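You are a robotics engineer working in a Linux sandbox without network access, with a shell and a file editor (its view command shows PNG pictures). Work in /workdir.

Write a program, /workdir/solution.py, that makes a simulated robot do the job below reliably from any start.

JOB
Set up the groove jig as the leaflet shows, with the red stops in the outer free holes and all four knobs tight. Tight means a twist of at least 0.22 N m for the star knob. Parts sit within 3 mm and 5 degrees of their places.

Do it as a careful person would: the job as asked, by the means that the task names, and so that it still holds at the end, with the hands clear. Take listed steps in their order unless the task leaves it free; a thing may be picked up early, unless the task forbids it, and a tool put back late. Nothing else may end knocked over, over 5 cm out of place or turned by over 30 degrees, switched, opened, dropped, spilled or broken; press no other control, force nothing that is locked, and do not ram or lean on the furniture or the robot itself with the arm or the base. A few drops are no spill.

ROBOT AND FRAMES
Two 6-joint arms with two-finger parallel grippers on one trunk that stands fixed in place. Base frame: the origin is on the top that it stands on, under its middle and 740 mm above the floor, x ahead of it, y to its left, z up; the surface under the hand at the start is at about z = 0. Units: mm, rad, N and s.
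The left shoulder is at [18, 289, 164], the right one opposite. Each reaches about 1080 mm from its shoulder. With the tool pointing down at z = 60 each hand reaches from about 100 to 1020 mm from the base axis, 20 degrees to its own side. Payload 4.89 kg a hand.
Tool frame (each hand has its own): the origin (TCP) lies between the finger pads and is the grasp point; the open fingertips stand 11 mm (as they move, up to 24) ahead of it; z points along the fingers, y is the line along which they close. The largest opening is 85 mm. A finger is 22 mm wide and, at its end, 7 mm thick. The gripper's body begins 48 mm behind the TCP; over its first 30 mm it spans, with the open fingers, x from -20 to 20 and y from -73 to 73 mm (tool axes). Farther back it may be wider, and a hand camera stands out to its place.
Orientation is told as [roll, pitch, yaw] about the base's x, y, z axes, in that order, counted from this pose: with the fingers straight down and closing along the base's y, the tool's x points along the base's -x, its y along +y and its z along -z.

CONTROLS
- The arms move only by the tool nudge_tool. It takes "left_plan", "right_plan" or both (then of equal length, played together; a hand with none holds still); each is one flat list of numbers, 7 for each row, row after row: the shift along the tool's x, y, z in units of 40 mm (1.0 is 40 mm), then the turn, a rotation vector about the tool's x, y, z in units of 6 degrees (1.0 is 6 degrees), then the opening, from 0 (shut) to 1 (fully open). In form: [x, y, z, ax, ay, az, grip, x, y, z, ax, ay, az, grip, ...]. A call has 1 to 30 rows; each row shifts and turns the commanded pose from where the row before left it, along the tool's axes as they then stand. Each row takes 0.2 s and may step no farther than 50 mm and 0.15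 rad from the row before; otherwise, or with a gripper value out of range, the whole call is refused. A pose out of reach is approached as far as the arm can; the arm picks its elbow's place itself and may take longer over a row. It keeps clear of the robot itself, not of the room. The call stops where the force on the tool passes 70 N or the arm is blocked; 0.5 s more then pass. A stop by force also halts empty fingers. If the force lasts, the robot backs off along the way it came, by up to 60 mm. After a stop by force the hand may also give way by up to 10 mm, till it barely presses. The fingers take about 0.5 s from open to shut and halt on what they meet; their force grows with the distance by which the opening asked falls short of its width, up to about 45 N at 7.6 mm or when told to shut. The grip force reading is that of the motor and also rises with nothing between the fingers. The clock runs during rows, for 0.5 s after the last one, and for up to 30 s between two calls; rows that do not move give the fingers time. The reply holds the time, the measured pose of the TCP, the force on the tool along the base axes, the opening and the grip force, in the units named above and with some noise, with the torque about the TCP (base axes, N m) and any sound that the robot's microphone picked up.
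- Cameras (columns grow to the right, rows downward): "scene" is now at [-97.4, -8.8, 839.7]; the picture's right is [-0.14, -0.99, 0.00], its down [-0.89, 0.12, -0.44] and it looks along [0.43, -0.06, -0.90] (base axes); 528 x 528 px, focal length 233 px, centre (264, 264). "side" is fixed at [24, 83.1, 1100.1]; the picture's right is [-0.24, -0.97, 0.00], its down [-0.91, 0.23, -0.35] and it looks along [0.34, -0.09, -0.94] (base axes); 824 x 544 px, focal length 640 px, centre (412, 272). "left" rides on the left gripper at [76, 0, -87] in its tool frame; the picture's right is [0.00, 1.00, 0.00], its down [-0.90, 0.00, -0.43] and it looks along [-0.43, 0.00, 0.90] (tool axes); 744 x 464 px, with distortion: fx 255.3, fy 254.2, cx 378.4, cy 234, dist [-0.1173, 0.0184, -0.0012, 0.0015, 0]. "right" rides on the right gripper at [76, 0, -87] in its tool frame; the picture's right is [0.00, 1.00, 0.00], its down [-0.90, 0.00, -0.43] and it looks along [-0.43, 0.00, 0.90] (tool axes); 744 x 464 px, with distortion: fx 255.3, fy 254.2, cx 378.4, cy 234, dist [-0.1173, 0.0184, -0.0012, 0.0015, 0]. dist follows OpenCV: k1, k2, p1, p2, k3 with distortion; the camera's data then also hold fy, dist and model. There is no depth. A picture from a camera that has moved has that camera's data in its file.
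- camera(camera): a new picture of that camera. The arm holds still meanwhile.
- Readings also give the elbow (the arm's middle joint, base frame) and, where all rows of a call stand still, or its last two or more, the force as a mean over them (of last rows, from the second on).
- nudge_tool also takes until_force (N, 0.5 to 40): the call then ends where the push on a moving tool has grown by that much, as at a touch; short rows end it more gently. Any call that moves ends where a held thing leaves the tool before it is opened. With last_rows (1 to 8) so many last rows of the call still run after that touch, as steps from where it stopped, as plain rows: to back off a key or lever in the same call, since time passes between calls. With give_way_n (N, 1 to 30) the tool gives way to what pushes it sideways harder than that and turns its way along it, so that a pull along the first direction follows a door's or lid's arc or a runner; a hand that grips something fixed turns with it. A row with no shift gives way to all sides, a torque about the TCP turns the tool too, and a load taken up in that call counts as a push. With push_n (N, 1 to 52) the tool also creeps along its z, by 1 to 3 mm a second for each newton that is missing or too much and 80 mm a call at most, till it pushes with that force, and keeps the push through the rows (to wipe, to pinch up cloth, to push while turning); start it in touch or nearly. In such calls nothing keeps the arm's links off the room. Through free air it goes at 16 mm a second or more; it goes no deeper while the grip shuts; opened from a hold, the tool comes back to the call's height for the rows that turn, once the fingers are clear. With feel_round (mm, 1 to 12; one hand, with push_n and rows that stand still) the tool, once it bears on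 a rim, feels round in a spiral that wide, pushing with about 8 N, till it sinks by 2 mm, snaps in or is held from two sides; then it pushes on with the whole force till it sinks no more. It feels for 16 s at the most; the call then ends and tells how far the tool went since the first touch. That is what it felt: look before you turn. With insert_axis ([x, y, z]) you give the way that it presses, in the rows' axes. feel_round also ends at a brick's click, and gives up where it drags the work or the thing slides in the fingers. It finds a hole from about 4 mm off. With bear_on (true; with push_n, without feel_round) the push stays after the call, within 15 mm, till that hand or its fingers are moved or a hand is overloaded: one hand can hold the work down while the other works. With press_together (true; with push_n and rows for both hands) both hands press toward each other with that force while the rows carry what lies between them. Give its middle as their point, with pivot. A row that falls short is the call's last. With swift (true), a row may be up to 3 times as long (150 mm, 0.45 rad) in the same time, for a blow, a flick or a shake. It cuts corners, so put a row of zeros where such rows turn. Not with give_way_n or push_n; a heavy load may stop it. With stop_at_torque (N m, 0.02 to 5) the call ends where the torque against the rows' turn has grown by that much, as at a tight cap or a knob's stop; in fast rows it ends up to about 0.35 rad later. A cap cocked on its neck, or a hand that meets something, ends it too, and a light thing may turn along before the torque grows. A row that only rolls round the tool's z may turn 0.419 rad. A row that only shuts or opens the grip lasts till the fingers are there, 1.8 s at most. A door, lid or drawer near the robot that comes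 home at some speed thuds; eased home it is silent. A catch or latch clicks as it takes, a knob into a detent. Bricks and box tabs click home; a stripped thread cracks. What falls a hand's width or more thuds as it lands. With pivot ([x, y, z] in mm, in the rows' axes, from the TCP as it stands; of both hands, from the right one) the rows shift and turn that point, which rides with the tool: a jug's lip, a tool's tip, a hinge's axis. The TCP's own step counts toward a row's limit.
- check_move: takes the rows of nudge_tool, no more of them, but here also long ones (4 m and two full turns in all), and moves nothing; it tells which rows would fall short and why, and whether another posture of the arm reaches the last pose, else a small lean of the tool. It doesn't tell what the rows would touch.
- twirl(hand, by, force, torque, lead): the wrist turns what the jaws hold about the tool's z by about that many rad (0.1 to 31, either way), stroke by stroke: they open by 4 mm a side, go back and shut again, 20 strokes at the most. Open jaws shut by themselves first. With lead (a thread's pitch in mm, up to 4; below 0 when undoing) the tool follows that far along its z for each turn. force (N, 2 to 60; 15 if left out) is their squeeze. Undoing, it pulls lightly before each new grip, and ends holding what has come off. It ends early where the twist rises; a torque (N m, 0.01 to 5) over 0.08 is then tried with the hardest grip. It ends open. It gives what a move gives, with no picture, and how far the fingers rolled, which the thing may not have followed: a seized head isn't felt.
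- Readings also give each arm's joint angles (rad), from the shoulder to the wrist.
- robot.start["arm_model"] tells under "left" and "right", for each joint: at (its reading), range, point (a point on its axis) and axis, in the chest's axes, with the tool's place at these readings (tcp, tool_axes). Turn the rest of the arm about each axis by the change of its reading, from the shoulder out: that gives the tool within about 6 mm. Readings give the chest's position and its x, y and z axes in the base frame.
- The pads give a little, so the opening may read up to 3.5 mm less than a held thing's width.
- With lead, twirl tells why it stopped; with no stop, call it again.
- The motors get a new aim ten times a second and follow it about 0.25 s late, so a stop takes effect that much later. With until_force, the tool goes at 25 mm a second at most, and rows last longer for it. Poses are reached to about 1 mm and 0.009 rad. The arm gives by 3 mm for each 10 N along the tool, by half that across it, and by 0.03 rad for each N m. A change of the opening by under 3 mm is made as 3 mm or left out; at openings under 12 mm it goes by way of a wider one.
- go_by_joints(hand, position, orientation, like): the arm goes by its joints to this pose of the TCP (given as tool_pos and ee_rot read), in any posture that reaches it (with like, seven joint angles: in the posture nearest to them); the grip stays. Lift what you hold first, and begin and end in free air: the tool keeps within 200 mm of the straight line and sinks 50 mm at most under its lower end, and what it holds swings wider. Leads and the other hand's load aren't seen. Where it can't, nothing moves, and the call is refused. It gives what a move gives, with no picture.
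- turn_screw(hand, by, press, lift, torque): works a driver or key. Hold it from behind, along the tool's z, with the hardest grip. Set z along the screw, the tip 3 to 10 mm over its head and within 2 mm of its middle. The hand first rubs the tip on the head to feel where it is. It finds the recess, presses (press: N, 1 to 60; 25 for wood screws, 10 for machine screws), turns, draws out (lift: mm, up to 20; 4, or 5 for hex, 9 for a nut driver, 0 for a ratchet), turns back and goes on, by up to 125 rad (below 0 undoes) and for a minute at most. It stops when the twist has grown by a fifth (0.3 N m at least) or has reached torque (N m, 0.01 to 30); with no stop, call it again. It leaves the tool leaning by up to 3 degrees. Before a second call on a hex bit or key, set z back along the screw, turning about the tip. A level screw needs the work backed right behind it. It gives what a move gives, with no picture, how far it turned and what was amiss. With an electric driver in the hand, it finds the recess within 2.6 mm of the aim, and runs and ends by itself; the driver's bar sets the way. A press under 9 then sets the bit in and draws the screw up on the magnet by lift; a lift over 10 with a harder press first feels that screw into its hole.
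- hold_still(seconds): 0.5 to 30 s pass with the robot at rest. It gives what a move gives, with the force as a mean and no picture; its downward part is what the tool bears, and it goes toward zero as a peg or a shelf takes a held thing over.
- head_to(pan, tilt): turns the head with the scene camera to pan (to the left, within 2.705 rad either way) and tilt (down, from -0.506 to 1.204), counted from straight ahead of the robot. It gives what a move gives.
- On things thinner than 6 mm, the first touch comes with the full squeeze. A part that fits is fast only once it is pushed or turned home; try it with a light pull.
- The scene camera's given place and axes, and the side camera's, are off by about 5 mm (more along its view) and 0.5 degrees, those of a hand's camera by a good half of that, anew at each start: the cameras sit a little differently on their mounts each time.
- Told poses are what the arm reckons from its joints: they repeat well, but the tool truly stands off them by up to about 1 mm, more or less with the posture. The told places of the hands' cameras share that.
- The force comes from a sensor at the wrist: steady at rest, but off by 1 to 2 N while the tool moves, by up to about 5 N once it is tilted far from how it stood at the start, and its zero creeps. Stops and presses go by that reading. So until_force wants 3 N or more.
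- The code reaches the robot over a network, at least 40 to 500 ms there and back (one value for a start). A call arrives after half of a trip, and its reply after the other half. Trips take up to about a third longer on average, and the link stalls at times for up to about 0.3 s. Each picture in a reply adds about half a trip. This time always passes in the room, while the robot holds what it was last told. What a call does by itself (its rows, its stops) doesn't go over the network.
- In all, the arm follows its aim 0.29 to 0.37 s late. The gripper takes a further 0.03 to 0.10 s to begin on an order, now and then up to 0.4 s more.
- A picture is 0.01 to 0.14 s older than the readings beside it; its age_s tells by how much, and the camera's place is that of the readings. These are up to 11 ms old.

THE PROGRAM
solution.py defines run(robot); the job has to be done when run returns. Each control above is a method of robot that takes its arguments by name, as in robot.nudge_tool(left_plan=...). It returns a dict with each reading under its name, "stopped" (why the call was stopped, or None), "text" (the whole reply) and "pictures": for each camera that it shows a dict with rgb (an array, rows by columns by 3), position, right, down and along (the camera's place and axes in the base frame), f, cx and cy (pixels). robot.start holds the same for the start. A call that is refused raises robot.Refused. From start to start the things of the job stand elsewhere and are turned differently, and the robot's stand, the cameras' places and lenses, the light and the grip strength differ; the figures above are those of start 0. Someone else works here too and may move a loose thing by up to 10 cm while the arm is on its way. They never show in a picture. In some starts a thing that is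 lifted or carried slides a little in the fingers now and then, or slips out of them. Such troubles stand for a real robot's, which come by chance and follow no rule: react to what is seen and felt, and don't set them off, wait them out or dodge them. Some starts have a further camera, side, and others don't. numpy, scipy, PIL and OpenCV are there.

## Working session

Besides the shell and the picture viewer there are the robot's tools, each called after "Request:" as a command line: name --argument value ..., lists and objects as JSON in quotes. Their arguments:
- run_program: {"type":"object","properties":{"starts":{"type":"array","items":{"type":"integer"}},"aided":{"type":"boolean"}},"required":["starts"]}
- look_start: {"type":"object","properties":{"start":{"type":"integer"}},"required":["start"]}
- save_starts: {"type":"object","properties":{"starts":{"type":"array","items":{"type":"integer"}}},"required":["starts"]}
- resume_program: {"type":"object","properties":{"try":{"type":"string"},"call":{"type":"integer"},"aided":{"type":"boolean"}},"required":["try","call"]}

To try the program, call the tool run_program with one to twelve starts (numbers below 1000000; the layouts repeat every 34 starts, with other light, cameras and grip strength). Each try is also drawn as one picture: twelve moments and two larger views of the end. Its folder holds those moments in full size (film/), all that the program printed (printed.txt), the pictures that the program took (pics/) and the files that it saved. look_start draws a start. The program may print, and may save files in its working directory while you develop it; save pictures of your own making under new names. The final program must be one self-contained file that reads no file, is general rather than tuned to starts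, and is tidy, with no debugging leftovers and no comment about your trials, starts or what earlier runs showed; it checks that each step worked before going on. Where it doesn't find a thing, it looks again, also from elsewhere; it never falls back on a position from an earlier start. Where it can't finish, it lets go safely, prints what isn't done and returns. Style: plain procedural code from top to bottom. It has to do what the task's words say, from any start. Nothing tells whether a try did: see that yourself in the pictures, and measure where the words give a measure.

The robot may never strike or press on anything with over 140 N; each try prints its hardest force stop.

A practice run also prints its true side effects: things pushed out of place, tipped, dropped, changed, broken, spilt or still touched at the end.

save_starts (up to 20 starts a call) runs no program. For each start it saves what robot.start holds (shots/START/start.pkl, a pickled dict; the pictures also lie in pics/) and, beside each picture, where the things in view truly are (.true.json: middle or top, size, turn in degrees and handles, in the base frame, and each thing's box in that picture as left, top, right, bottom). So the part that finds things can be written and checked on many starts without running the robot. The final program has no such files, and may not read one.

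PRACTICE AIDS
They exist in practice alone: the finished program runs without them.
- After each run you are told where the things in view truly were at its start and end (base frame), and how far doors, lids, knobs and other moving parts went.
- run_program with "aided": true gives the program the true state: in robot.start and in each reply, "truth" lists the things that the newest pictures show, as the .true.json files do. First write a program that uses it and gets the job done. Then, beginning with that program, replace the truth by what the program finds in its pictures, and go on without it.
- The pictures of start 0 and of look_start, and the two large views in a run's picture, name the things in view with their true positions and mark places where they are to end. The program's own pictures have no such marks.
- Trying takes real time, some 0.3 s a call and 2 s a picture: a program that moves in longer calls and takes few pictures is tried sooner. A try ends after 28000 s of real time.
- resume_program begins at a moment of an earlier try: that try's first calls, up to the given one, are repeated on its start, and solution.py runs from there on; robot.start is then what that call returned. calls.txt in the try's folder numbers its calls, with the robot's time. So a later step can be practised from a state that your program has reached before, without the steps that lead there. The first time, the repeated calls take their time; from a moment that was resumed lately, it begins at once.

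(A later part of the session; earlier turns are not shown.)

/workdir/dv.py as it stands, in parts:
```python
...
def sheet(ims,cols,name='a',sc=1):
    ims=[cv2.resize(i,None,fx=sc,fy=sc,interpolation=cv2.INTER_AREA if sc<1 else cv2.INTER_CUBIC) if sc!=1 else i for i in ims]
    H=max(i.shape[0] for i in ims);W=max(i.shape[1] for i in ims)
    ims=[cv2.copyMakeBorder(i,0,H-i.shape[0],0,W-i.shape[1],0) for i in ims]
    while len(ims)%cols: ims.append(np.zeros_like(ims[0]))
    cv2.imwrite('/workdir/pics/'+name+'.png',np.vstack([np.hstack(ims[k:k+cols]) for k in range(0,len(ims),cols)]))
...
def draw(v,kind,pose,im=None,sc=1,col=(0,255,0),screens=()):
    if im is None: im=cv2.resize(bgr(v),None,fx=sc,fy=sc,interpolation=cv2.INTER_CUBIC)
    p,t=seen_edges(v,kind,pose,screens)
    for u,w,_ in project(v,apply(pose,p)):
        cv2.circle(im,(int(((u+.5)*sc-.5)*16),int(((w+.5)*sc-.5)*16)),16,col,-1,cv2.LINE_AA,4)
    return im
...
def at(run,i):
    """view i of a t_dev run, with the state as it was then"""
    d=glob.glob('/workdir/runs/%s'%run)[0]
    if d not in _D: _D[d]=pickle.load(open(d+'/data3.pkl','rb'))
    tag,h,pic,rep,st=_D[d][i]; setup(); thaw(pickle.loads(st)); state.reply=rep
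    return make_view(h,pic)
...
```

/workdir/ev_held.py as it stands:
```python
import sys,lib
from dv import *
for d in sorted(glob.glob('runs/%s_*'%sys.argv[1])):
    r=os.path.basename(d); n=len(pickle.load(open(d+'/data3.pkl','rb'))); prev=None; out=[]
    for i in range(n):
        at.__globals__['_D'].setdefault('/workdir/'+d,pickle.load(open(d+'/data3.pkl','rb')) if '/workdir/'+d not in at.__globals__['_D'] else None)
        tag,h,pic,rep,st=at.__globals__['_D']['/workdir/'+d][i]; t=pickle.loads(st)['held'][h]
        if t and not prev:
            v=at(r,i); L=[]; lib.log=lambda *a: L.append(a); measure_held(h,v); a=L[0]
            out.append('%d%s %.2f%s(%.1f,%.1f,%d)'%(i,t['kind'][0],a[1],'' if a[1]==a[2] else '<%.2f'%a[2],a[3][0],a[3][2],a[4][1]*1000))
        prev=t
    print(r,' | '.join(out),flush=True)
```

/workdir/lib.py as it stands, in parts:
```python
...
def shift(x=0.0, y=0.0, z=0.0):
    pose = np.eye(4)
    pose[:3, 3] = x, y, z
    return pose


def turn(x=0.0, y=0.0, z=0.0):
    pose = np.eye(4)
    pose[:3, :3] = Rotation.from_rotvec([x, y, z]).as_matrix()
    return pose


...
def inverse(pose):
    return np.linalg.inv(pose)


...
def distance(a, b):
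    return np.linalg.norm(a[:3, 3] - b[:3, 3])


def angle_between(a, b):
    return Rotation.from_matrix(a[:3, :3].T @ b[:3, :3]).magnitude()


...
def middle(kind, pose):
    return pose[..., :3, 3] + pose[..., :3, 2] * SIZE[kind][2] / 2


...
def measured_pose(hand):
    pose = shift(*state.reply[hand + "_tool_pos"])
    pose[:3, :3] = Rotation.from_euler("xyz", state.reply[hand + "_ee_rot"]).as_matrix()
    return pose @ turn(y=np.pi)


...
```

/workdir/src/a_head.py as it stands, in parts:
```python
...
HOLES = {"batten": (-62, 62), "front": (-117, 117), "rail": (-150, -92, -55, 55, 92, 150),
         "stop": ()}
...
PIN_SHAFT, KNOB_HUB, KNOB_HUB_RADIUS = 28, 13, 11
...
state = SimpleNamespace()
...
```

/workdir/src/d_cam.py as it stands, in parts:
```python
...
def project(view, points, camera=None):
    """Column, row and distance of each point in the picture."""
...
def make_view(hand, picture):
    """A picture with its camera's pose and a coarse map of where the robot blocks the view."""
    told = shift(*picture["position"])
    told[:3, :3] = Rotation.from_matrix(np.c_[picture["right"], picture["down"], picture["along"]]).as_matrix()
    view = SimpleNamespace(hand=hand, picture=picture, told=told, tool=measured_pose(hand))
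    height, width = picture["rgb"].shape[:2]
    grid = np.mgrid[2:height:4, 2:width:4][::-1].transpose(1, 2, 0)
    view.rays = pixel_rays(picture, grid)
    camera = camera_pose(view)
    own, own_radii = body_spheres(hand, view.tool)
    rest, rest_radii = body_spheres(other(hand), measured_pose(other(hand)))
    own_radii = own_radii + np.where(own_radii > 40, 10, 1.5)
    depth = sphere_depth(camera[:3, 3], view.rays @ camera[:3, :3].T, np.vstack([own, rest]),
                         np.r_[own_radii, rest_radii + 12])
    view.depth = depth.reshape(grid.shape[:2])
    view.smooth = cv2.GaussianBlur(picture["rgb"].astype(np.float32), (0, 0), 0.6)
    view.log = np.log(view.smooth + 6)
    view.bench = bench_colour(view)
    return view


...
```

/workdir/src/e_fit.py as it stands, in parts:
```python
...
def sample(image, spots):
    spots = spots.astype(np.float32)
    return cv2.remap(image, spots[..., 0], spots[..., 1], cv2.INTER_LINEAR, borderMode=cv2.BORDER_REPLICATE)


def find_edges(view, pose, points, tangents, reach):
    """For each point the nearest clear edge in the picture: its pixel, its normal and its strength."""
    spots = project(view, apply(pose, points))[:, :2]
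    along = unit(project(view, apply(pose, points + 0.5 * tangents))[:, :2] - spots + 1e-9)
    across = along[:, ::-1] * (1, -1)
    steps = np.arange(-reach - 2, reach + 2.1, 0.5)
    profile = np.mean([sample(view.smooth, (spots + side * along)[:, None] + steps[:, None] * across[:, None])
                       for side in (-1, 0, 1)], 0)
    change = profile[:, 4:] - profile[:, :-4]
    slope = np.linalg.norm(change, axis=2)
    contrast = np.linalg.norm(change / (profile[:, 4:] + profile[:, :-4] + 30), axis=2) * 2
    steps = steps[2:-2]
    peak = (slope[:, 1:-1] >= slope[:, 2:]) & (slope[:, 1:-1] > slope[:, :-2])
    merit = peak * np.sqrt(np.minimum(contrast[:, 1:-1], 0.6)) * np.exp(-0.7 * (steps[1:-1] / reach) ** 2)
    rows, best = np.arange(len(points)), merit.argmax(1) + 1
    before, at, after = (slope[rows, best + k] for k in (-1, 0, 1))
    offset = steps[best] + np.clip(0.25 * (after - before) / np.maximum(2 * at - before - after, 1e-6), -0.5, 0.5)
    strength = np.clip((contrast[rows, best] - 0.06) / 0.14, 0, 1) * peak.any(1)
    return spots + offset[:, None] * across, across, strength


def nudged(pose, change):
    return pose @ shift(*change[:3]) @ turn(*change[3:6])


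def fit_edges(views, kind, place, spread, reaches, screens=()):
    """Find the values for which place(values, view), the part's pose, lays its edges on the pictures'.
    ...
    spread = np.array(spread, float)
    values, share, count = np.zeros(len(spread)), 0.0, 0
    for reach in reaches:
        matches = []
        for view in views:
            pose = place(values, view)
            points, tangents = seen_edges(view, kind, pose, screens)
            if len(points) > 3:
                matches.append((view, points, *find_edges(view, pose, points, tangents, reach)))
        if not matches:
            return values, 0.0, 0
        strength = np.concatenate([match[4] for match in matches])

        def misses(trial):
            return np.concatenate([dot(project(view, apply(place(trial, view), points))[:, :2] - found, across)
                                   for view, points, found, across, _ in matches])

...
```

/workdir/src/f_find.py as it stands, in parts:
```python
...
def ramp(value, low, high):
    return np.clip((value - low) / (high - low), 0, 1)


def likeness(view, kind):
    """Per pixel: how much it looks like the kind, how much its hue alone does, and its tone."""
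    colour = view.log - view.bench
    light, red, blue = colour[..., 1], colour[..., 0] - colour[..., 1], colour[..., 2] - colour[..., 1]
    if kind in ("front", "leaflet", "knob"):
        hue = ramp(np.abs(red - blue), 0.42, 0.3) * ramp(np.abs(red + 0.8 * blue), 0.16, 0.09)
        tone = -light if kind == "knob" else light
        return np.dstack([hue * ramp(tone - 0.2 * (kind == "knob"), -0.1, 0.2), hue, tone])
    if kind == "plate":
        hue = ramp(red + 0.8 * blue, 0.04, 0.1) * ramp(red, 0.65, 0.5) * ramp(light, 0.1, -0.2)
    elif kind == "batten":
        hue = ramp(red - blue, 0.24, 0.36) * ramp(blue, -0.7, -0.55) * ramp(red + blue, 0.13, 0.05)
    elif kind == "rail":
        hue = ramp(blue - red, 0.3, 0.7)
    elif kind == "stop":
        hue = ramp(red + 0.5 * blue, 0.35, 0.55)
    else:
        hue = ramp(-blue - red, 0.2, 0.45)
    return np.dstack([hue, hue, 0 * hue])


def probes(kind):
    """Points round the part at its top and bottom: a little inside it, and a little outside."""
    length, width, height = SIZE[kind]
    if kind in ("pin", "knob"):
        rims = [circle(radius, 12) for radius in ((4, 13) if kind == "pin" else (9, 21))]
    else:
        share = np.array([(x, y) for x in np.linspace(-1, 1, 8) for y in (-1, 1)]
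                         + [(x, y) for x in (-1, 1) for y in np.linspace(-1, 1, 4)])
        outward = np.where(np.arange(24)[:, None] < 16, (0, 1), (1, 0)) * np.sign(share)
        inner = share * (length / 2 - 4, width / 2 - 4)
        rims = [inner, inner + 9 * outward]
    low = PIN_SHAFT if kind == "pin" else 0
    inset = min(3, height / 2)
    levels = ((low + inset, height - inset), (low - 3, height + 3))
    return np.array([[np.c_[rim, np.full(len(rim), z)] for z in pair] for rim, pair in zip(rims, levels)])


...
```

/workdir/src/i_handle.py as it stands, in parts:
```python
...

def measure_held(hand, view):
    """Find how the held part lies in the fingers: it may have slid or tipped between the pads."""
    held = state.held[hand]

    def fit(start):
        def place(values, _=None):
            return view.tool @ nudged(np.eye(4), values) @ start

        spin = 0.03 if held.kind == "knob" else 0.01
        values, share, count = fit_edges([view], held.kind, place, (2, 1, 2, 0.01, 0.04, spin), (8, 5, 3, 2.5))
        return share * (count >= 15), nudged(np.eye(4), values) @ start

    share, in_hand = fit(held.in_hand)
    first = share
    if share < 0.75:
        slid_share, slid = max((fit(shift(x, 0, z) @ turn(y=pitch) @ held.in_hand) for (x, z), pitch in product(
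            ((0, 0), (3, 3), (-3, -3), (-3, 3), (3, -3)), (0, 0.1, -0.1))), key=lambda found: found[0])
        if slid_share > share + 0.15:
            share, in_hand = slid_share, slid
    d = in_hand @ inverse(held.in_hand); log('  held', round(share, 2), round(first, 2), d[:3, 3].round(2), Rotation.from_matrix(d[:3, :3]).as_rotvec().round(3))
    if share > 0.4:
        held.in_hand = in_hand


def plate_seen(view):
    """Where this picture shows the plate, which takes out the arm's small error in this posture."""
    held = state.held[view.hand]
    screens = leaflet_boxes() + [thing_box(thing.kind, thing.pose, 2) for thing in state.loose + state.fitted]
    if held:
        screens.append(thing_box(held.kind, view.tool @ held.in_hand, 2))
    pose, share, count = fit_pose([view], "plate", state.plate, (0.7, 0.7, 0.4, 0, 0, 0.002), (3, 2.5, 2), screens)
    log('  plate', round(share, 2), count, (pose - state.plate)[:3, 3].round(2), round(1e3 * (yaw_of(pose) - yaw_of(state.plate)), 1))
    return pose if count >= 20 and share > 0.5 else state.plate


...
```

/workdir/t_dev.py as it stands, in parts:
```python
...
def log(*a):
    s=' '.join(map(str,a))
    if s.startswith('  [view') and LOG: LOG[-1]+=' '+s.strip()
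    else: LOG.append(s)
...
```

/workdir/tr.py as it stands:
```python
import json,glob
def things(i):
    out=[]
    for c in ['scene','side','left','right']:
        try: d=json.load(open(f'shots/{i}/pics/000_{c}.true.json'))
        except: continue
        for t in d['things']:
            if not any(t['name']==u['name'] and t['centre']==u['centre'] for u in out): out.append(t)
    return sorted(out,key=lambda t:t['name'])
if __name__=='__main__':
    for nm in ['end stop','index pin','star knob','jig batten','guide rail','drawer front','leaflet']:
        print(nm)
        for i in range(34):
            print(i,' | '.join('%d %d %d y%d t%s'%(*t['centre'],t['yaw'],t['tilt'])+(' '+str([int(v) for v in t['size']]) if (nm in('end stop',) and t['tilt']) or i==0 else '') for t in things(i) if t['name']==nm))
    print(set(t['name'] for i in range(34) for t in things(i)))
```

View /workdir/pics/a.png

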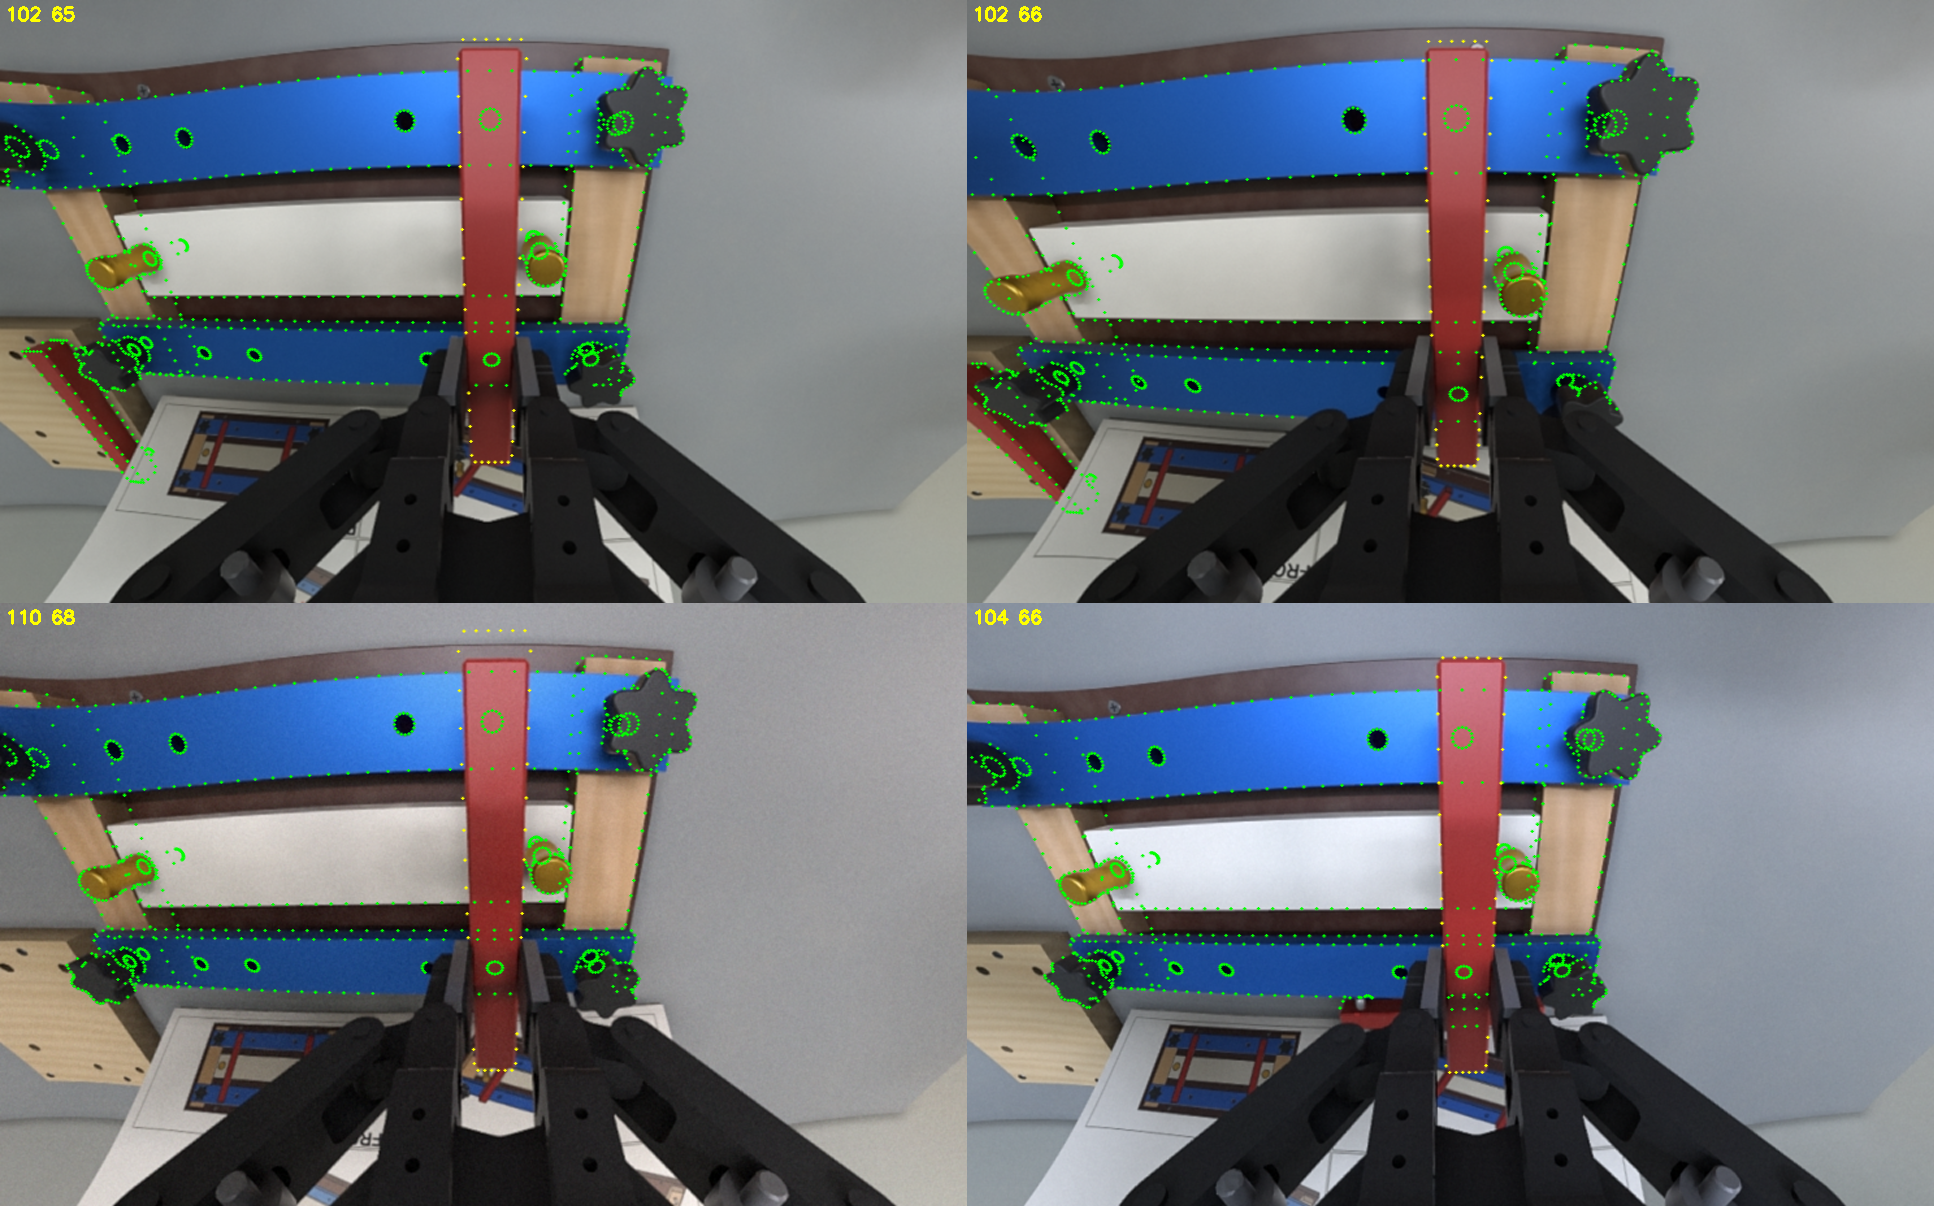

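```bash
cd /workdir && cat > ed.py <<'EOF'
def sub(f,a,b,cnt=1):
    s=open(f).read(); assert s.count(a)>=1,(f,a); open(f,'w').write(s.replace(a,b,cnt))
def between(f,a,b,new):
    s=open(f).read(); i=s.index(a); j=s.index(b,i) if b else len(s); open(f,'w').write(s[:i]+new+s[j:])
EOF
python3 - <<'EOF'
from ed import *
f='src/e_fit.py'
sub(f,'''def find_edges(view, pose, points, tangents, reach):
    """For each point the nearest clear edge in the picture: its pixel, its normal and its strength."""''','''def find_edges(view, kind, pose, points, tangents, reach):
    """For each point the nearest clear edge with the part's hue beside it: its pixel, normal and strength."""''')
sub(f,'''    steps = steps[2:-2]
    peak = (slope[:, 1:-1] >= slope[:, 2:]) & (slope[:, 1:-1] > slope[:, :-2])
''','''    steps = steps[2:-2]
    hue = np.max([sample(likeness(view, kind), spots[:, None] + (steps[1:-1, None] + side) * across[:, None])[..., 1]
                  for side in (-2, 2)], 0)
    peak = ((slope[:, 1:-1] >= slope[:, 2:]) & (slope[:, 1:-1] > slope[:, :-2])) * np.minimum(0.2 + 2 * hue, 1)
''')
sub(f,"strength = np.clip((contrast[rows, best] - 0.06) / 0.14, 0, 1) * peak.any(1)","strength = np.clip((contrast[rows, best] - 0.06) / 0.14, 0, 1) * peak[rows, best - 1]")
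sub(f,"*find_edges(view, pose, points","*find_edges(view, kind, pose, points")
f='src/f_find.py'
between(f,'def likeness','def probes','''def likeness(view, kind):
    """Per pixel: how much it looks like the kind, how much its hue alone does, and its tone."""
    if kind not in view.likeness:
        view.likeness[kind] = np.dstack(rate_colour(view.log - view.bench, kind)).astype(np.float32)
    return view.likeness[kind]


def rate_colour(colour, kind):
    light, red, blue = colour[..., 1], colour[..., 0] - colour[..., 1], colour[..., 2] - colour[..., 1]
    if kind in ("front", "leaflet", "knob"):
        hue = ramp(np.abs(red - blue), 0.42, 0.3) * ramp(np.abs(red + 0.8 * blue), 0.16, 0.09)
        tone = -light if kind == "knob" else light
        return hue * ramp(tone - 0.2 * (kind == "knob"), -0.1, 0.2), hue, tone
    if kind == "plate":
        hue = ramp(red + 0.8 * blue, 0.04, 0.1) * ramp(red, 0.65, 0.5) * ramp(light, 0.1, -0.2)
    elif kind == "batten":
        hue = ramp(red - blue, 0.24, 0.36) * ramp(blue, -0.7, -0.55) * ramp(red + blue, 0.13, 0.05)
    elif kind == "rail":
        hue = ramp(blue - red, 0.3, 0.7)
    elif kind == "stop":
        hue = ramp(red + 0.5 * blue, 0.35, 0.55)
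    else:
        hue = ramp(-blue - red, 0.2, 0.45)
    return hue, hue, 0 * hue


''')
sub('src/d_cam.py',"told=told, tool=measured_pose(hand))","told=told, tool=measured_pose(hand), likeness={})")
f='src/i_handle.py'
between(f,'def measure_held','def plate_seen','''def measure_held(hand, view):
    """Find how the held part lies in the fingers: it may have slid or tipped between the pads."""
    held = state.held[hand]

    def fit(start, reaches=(8, 5, 3, 2.5)):
        def place(values, _=None):
            return view.tool @ nudged(np.eye(4), values) @ start

        spread = (2, 1, 2, 0.01, 0.04, 0.03 if held.kind == "knob" else 0.01)
        values, share, count = fit_edges([view], held.kind, place, spread, reaches)
        return share * (count >= 15), nudged(np.eye(4), values) @ start

    def merit(found):
        slide = found[1] @ inverse(held.in_hand)
        return found[0] - 0.012 * distance(slide, np.eye(4)) - 0.6 * angle_between(slide, np.eye(4))

    fits = [fit(held.in_hand)]
    if fits[0][0] < 0.9:
        slid = [fit(shift(x, 0, z) @ turn(y=pitch) @ held.in_hand)
                for x, z, pitch in product((0, -4, 4, -9, 9), (0, -4, 4), (0, -0.1, 0.1))]
        fits += [fit(in_hand, (3, 2.5)) for _, in_hand in sorted(slid, key=merit)[-5:]]
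    share, in_hand = max(fits, key=lambda found: merit(found) + 0.04 * (found is fits[0]))
    d = in_hand @ inverse(held.in_hand); log('  held', round(share, 2), round(fits[0][0], 2), d[:3, 3].round(2), Rotation.from_matrix(d[:3, :3]).as_rotvec().round(3))
    if share > 0.4:
        held.in_hand = in_hand


''')
EOF
./mk.sh t_dev.py && time python3 ev_held.py 018
```

```text
018_start102 19b 0.92(0.2,-0.3,-5) | 23b 0.98(0.2,0.4,1) | 27f 0.91(0.6,-0.1,-4) | 31p 0.57(0.1,-0.4,7) | 35p 0.60(-0.0,-0.1,1) | 39r 0.99(0.7,-0.5,0) | 43r 1.00(0.4,-0.4,-2) | 47k 0.80(0.2,0.6,-3) | 51k 0.90<0.85(-0.2,0.5,-6) | 55k 0.85(-0.1,0.1,-6) | 59k 0.88(0.1,-0.1,0) | 61k 0.90(0.1,0.5,1) | 65s 0.97<0.85(0.8,2.0,-75) | 71s 0.91<0.40(-4.5,4.6,-23)
018_start104 18b 0.92(-0.3,0.1,-3) | 22b 0.96(0.3,0.2,-8) | 26f 0.94(-0.2,-0.7,-2) | 30p 0.67<0.60(1.8,-2.0,-8) | 34p 0.63(0.3,1.1,0) | 38r 0.99(0.3,-0.5,-6) | 42r 0.98(0.2,-0.8,1) | 46k 0.89<0.82(0.7,-0.3,-27) | 50k 0.82(-0.1,0.4,-4) | 54k 0.80(0.1,0.7,-2) | 56k 0.86(-0.2,0.7,-3) | 60k 0.82(-0.2,0.8,4) | 62k 0.91(-0.1,0.6,-3) | 66s 0.97(0.2,0.3,-2) | 73s 0.77<0.68(0.5,2.9,-23) | 76s 0.94(0.2,0.1,0)
018_start106 18b 0.95(0.5,-0.6,2) | 22b 0.96(0.1,-0.5,-3) | 26f 0.95(0.1,0.2,-2) | 30p 0.57<0.48(1.6,-1.9,-14) | 34p 0.47(0.1,0.0,0) | 38r 1.00(0.5,-0.8,-2) | 42r 1.00(0.9,-0.7,-1) | 46k 0.79(-1.0,-2.0,-6) | 49k 0.86(-0.5,0.5,-6) | 54k 0.76(-0.9,0.3,-1) | 56k 0.76(-1.4,-2.4,-7) | 60k 0.83(0.2,0.5,-3) | 70k 0.73(-0.2,0.7,-7) | 74k 0.69(-0.0,0.6,-4) | 76k 0.55<0.00(1.7,5.7,-88) | 80k 0.71(-0.5,0.5,-8) | 84k 0.74(-0.4,0.6,-2) | 88k 0.79(-1.1,-1.2,-5)
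018_start110 20b 0.92(-0.4,0.1,-2) | 24b 0.89(0.3,0.2,-6) | 28f 0.88(0.8,-0.3,-1) | 32p 0.59(0.2,-0.5,9) | 36p 0.67<0.59(1.0,-2.3,-6) | 40r 1.00(0.6,-0.5,-1) | 44r 1.00(0.2,-0.1,-1) | 48k 0.88(-0.7,0.4,-8) | 52k 0.86(-0.8,0.4,-9) | 56k 0.87(-0.0,0.2,-2) | 58k 0.80(-0.1,0.4,-6) | 62k 0.96<0.78(0.6,0.2,2) | 64k 0.84(-0.6,0.3,-5) | 68s 0.93<0.46(-4.7,5.5,-11) | 78s 0.97(-0.2,-0.4,-9) | 82s 0.97<0.81(1.6,3.4,-1)
018_start117 18p 0.68(-0.2,-0.2,-3) | 22b 0.90(-0.3,-0.4,-6) | 28b 0.97(1.0,0.1,-9) | 32f 0.86(0.8,0.3,1) | 36p 0.61<0.43(-4.1,4.5,-31) | 40p 0.62<0.37(1.9,-4.9,-1) | 44r 1.00(0.5,2.7,4) | 48r 0.98(1.5,0.2,-65) | 52k 0.85(-0.1,0.3,-8)
018_start123 18b 0.94(-0.0,-0.3,-3) | 22b 0.97(0.2,-0.1,-14) | 26f 0.93(0.2,-0.1,-3) | 30p 0.53(0.2,-0.2,5) | 34p 0.62(-0.1,-0.5,3) | 38r 0.99(0.6,-0.6,5) | 42r 0.95(0.8,-0.4,-1) | 46k 0.82(-0.1,0.9,-6) | 50k 0.82(-0.6,0.6,-1) | 52k 0.86(-0.3,1.0,-4) | 56k 0.83(-0.3,0.6,2) | 58k 0.83(-0.5,0.7,-6)
real	0m25.778s
user	0m30.121s
sys	0m3.188s
```

```bash
cd /workdir && grep -A3 "pick stop" runs/018_start110/log.txt | cut -c1-160; cat > hv.py <<'EOF'
import sys,lib
from dv import *
# hv.py cols scale half run:i ... : held part before (cyan) and after (yellow) measuring
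ims=[]; sc=int(sys.argv[2]); half=int(sys.argv[3])
for a in sys.argv[4:]:
    r,i=a.split(':'); v=at('*'.join(r.split('_')),int(i)); t=state.held[v.hand]; old=t.in_hand; measure_held(v.hand,v)
    im=draw(v,t.kind,v.tool@old,sc=sc,col=(255,255,0)); draw(v,t.kind,v.tool@t.in_hand,im,sc,(0,255,255) if t.kind!='pin' else (255,0,255))
    u,w,_=project(v,middle(t.kind,v.tool@t.in_hand)); long=t.kind in HOLES
    im=cv2.getRectSubPix(im,(2*half*sc,(400 if long else 2*half)*sc),(float(u)*sc,float(200 if long else w)*sc)); cv2.putText(im,a[4:],(5,20),0,.6,(0,255,0),2); ims.append(im)
sheet(ims,int(sys.argv[1]))
EOF
python3 hv.py 6 3 50 018_102:65 018_102:66 018_110:68 018_110:82 018_104:73 018_102:71 && cp pics/a.png pics/b.png && python3 hv.py 4 5 45 018_104:30 018_106:30 018_110:36 018_117:36 018_117:40 018_104:34 018_123:30 018_102:35 && echo ok
```

```text
pick stop right [ 546. -336.   22.] 0.9 [-4.6 -0.4  5.2] 0.009 tilt 0.01 cost 0.82
  grasp 18.0 [-0.8  0.1  0. ] [-0.7, 0.5, 0.2] [view 68]
  held 0.75 0.75 [-1.21  0.21  2.2 ] [-0.    -0.024  0.002]
  plate 1.0 43 [ 0.48 -0.05 -0.05] 0.5 [view 69]
--
pick stop right [ 490. -538.    9.] 1.0 [ 0.2 -0.2 -0.9] 0.003 tilt 0.0 cost 0.84
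  grasp 18.0 [ 0.3  0.  -0.2] [-0.3, 0.1, 0.6] [view 78]
  held 0.97 0.97 [-0.22  0.15 -0.42] [-0.    -0.009 -0.   ]
  plate 1.0 43 [ 0.32 -0.04 -0.04] 0.5 [view 79]
--
pick stop left [400. 175.   9.] 0.92 [1.4 0.3 0. ] 0.003 tilt 0.0 cost 0.88
  grasp 18.0 [0.6 0.5 1. ] [0.1, 0.2, 0.0] [view 82]
  held 0.81 0.81 [-0.36  0.36  0.06] [-0.    -0.    -0.001]
  plate 0.0 0 [0.16 0.03 0.01] -0.1 [view 83]
  held 0.97 0.85 [ 0.84 -0.57  2.  ] [ 0.001 -0.075 -0.001]
  held 0.97 0.76 [ 0.5  -0.29  2.45] [ 0.    -0.036  0.001]
  held 0.93 0.46 [-4.66  0.42  5.49] [-0.001 -0.011 -0.   ]
  held 0.97 0.81 [1.58 0.47 3.39] [-0.001 -0.001 -0.   ]
  held 0.77 0.68 [0.5  0.03 2.88] [-0.    -0.023 -0.   ]
  held 0.91 0.4 [-4.54 -0.72  4.62] [ 0.001 -0.023 -0.001]
  held 0.67 0.6 [ 1.79  0.2  -2.05] [ 0.001 -0.008  0.   ]
  held 0.57 0.48 [ 1.59 -0.02 -1.86] [ 0.    -0.014  0.   ]
  held 0.67 0.59 [ 1.   -0.31 -2.27] [ 0.    -0.006  0.   ]
  held 0.61 0.43 [-4.11  0.27  4.49] [-0.001 -0.031 -0.   ]
  held 0.62 0.37 [ 1.93  0.01 -4.87] [ 0.    -0.001  0.   ]
  held 0.63 0.63 [0.27 0.43 1.12] [-0.001  0.     0.   ]
  held 0.53 0.53 [ 0.17 -0.09 -0.16] [0.    0.005 0.   ]
  held 0.6 0.6 [-0.02 -0.26 -0.13] [ 0.     0.001 -0.   ]
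ok
```

View /workdir/pics/b.png

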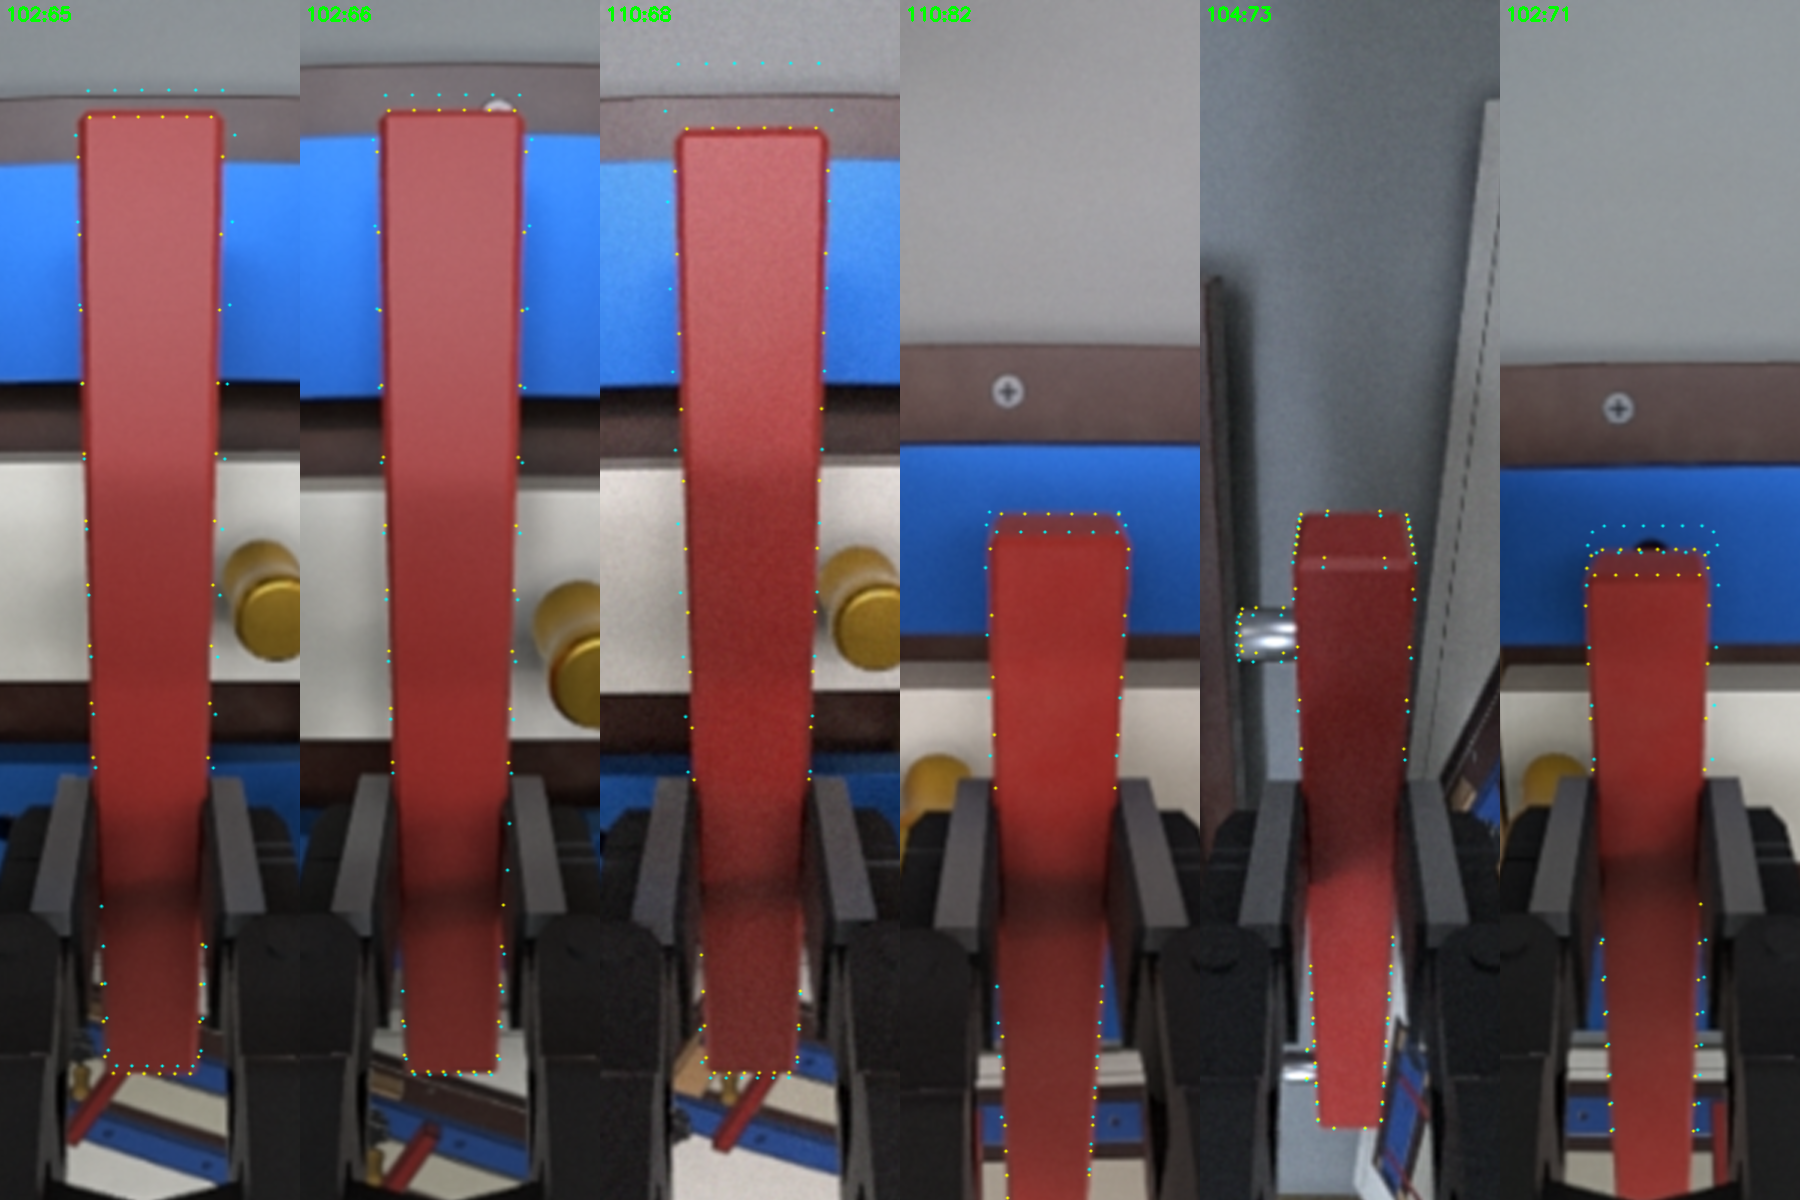

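View /workdir/pics/a.png

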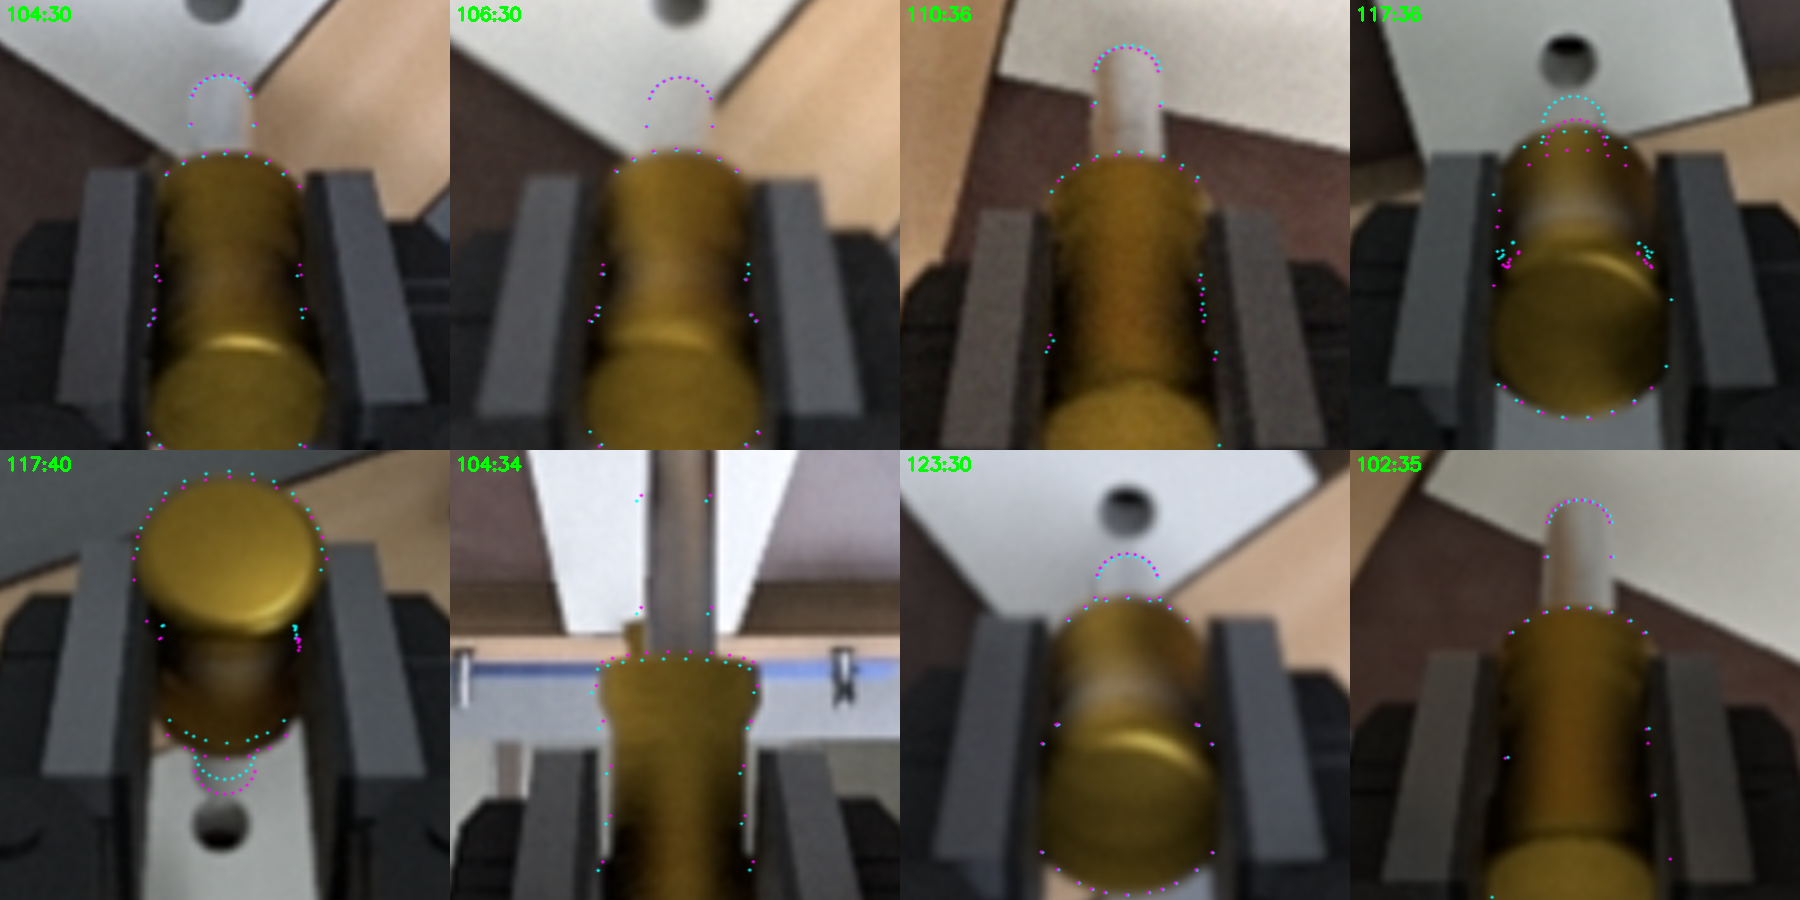

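```bash
cd /workdir && grep -A12 "pick pin" runs/018_start117/log.txt | grep -E "pick|held|lower|seat " | cut -c1-130|tail -14; python3 - <<'EOF'
from ed import *
f='src/e_fit.py'
sub(f,'''    peak = ((slope[:, 1:-1] >= slope[:, 2:]) & (slope[:, 1:-1] > slope[:, :-2])) * np.minimum(0.2 + 2 * hue, 1)
''','''    steel = points[:, 2:] < PIN_SHAFT * (kind == "pin") - 0.05
    peak = ((slope[:, 1:-1] >= slope[:, 2:]) & (slope[:, 1:-1] > slope[:, :-2])) * np.minimum(0.2 + 2 * hue + steel, 1)
''')
f='src/i_handle.py'
sub(f,"if fits[0][0] < 0.9:","if fits[0][0] < 0.8:")
sub(f,"merit(found) + 0.04 * (found is fits[0])","merit(found) + 0.13 * (found is fits[0])")
EOF
./mk.sh t_dev.py && time python3 ev_held.py 018
```

```text
pick batten right [ 492. -347.   -0.] 1.0 [-0.3 -0.2  0.1] 0.0 tilt 0.0 cost 0.54
pick batten right [ 305. -151.   -0.] 1.0 [ 0.2 -1.   0.1] 0.004 tilt 0.0 cost 0.32
pick pin right [ 238. -315.    0.] 0.85 [-0.   0.7 -0. ] 0.001 tilt 0.17 cost 0.28
  held 0.53 0.53 [ 0.36  0.04 -0.15] [0.    0.018 0.   ]
  held 0.67 0.67 [-0.23 -0.35 -0.34] [ 0.001 -0.002  0.   ]
  lower None [-0.5  0.  -0.4] [-0.8   0.4  -0.2  -0.07 -0.11  0.03]
  lower None [-0.5  0.4  0.3] [ 0.2  -0.6  -0.3  -0.01  0.    0.  ]
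  seat stopped in row 6 (ri [-0.3  0.7  0.3] [-0.2   1.    1.2  -0.11 -0.04  0.03] [view 38]
pick pin right [193.  47.   9.] 0.86 [-0.5 -0.4  0. ] 0.003 tilt 0.54 cost 3.52
  held 0.62 0.62 [-0.13  0.1  -0.8 ] [ 0.    -0.025  0.001]
  held 0.71 0.71 [ 0.75 -0.18 -0.3 ] [ 0.001 -0.014  0.001]
  lower None [-0.9  0.2  0.1] [-0.3  -1.4   0.   -0.11  0.01  0.04]
  lower None [-0.6  0.6 -0.3] [ 0.1   0.2   0.1   0.01 -0.02  0.02]
  seat stopped in row 6 (ri [-0.8  0.3  0.2] [-1.8   3.8   0.8  -0.16 -0.13  0.35] [view 42]
018_start102 19b 0.92(0.2,-0.3,-5) | 23b 0.98(0.2,0.4,1) | 27f 0.91(0.6,-0.1,-4) | 31p 0.68(0.1,-0.4,8) | 35p 0.74(-0.0,-0.1,1) | 39r 0.99(0.7,-0.5,0) | 43r 1.00(0.4,-0.4,-2) | 47k 0.80(0.2,0.6,-3) | 51k 0.85(-0.1,0.3,-3) | 55k 0.85(-0.1,0.1,-6) | 59k 0.88(0.1,-0.1,0) | 61k 0.90(0.1,0.5,1) | 65s 0.85(-0.8,0.4,-26) | 71s 0.91<0.40(-4.5,4.6,-23)
018_start104 18b 0.92(-0.3,0.1,-3) | 22b 0.96(0.3,0.2,-8) | 26f 0.94(-0.2,-0.7,-2) | 30p 0.72(0.1,-0.3,7) | 34p 0.90(0.2,1.1,-1) | 38r 0.99(0.3,-0.5,-6) | 42r 0.98(0.2,-0.8,1) | 46k 0.82(-0.4,0.5,-7) | 50k 0.82(-0.1,0.4,-4) | 54k 0.80(0.1,0.7,-2) | 56k 0.86(-0.2,0.7,-3) | 60k 0.82(-0.2,0.8,4) | 62k 0.91(-0.1,0.6,-3) | 66s 0.97(0.2,0.3,-2) | 73s 0.89(0.3,0.2,-1) | 76s 0.94(0.2,0.1,0)
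018_start106 18b 0.95(0.5,-0.6,2) | 22b 0.96(0.1,-0.5,-3) | 26f 0.95(0.1,0.2,-2) | 30p 0.51(0.1,-0.2,5) | 34p 0.66(0.1,-0.0,7) | 38r 1.00(0.5,-0.8,-2) | 42r 1.00(0.9,-0.7,-1) | 46k 0.79(-1.0,-2.0,-6) | 49k 0.86(-0.5,0.5,-6) | 54k 0.76(-0.9,0.3,-1) | 56k 0.76(-1.4,-2.4,-7) | 60k 0.83(0.2,0.5,-3) | 70k 0.73(-0.2,0.7,-7) | 74k 0.69(-0.0,0.6,-4) | 76k 0.55<0.00(1.7,5.7,-88) | 80k 0.71(-0.5,0.5,-8) | 84k 0.74(-0.4,0.6,-2) | 88k 0.79(-1.1,-1.2,-5)
018_start110 20b 0.92(-0.4,0.1,-2) | 24b 0.89(0.3,0.2,-6) | 28f 0.88(0.8,-0.3,-1) | 32p 0.65(0.1,-0.4,8) | 36p 0.76(-0.3,-0.7,7) | 40r 1.00(0.6,-0.5,-1) | 44r 1.00(0.2,-0.1,-1) | 48k 0.88(-0.7,0.4,-8) | 52k 0.86(-0.8,0.4,-9) | 56k 0.87(-0.0,0.2,-2) | 58k 0.80(-0.1,0.4,-6) | 62k 0.96<0.78(0.6,0.2,2) | 64k 0.84(-0.6,0.3,-5) | 68s 0.93<0.46(-4.7,5.5,-11) | 78s 0.97(-0.2,-0.4,-9) | 82s 0.81(-0.4,0.1,0)
018_start117 18p 0.86(-0.2,-0.2,-5) | 22b 0.90(-0.3,-0.4,-6) | 28b 0.97(1.0,0.1,-9) | 32f 0.86(0.8,0.3,1) | 36p 0.50(0.4,-0.1,18) | 40p 0.75<0.57(2.0,-4.8,-7) | 44r 1.00(0.5,2.7,4) | 48r 0.98(1.5,0.2,-65) | 52k 0.85(-0.1,0.3,-8)
018_start123 18b 0.94(-0.0,-0.3,-3) | 22b 0.97(0.2,-0.1,-14) | 26f 0.93(0.2,-0.1,-3) | 30p 0.60(0.2,-0.1,2) | 34p 0.64(-0.1,-0.5,7) | 38r 0.99(0.6,-0.6,5) | 42r 0.95(0.8,-0.4,-1) | 46k 0.82(-0.1,0.9,-6) | 50k 0.82(-0.6,0.6,-1) | 52k 0.86(-0.3,1.0,-4) | 56k 0.83(-0.3,0.6,2) | 58k 0.83(-0.5,0.7,-6)
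real	0m15.138s
user	0m20.575s
sys	0m2.637s
```

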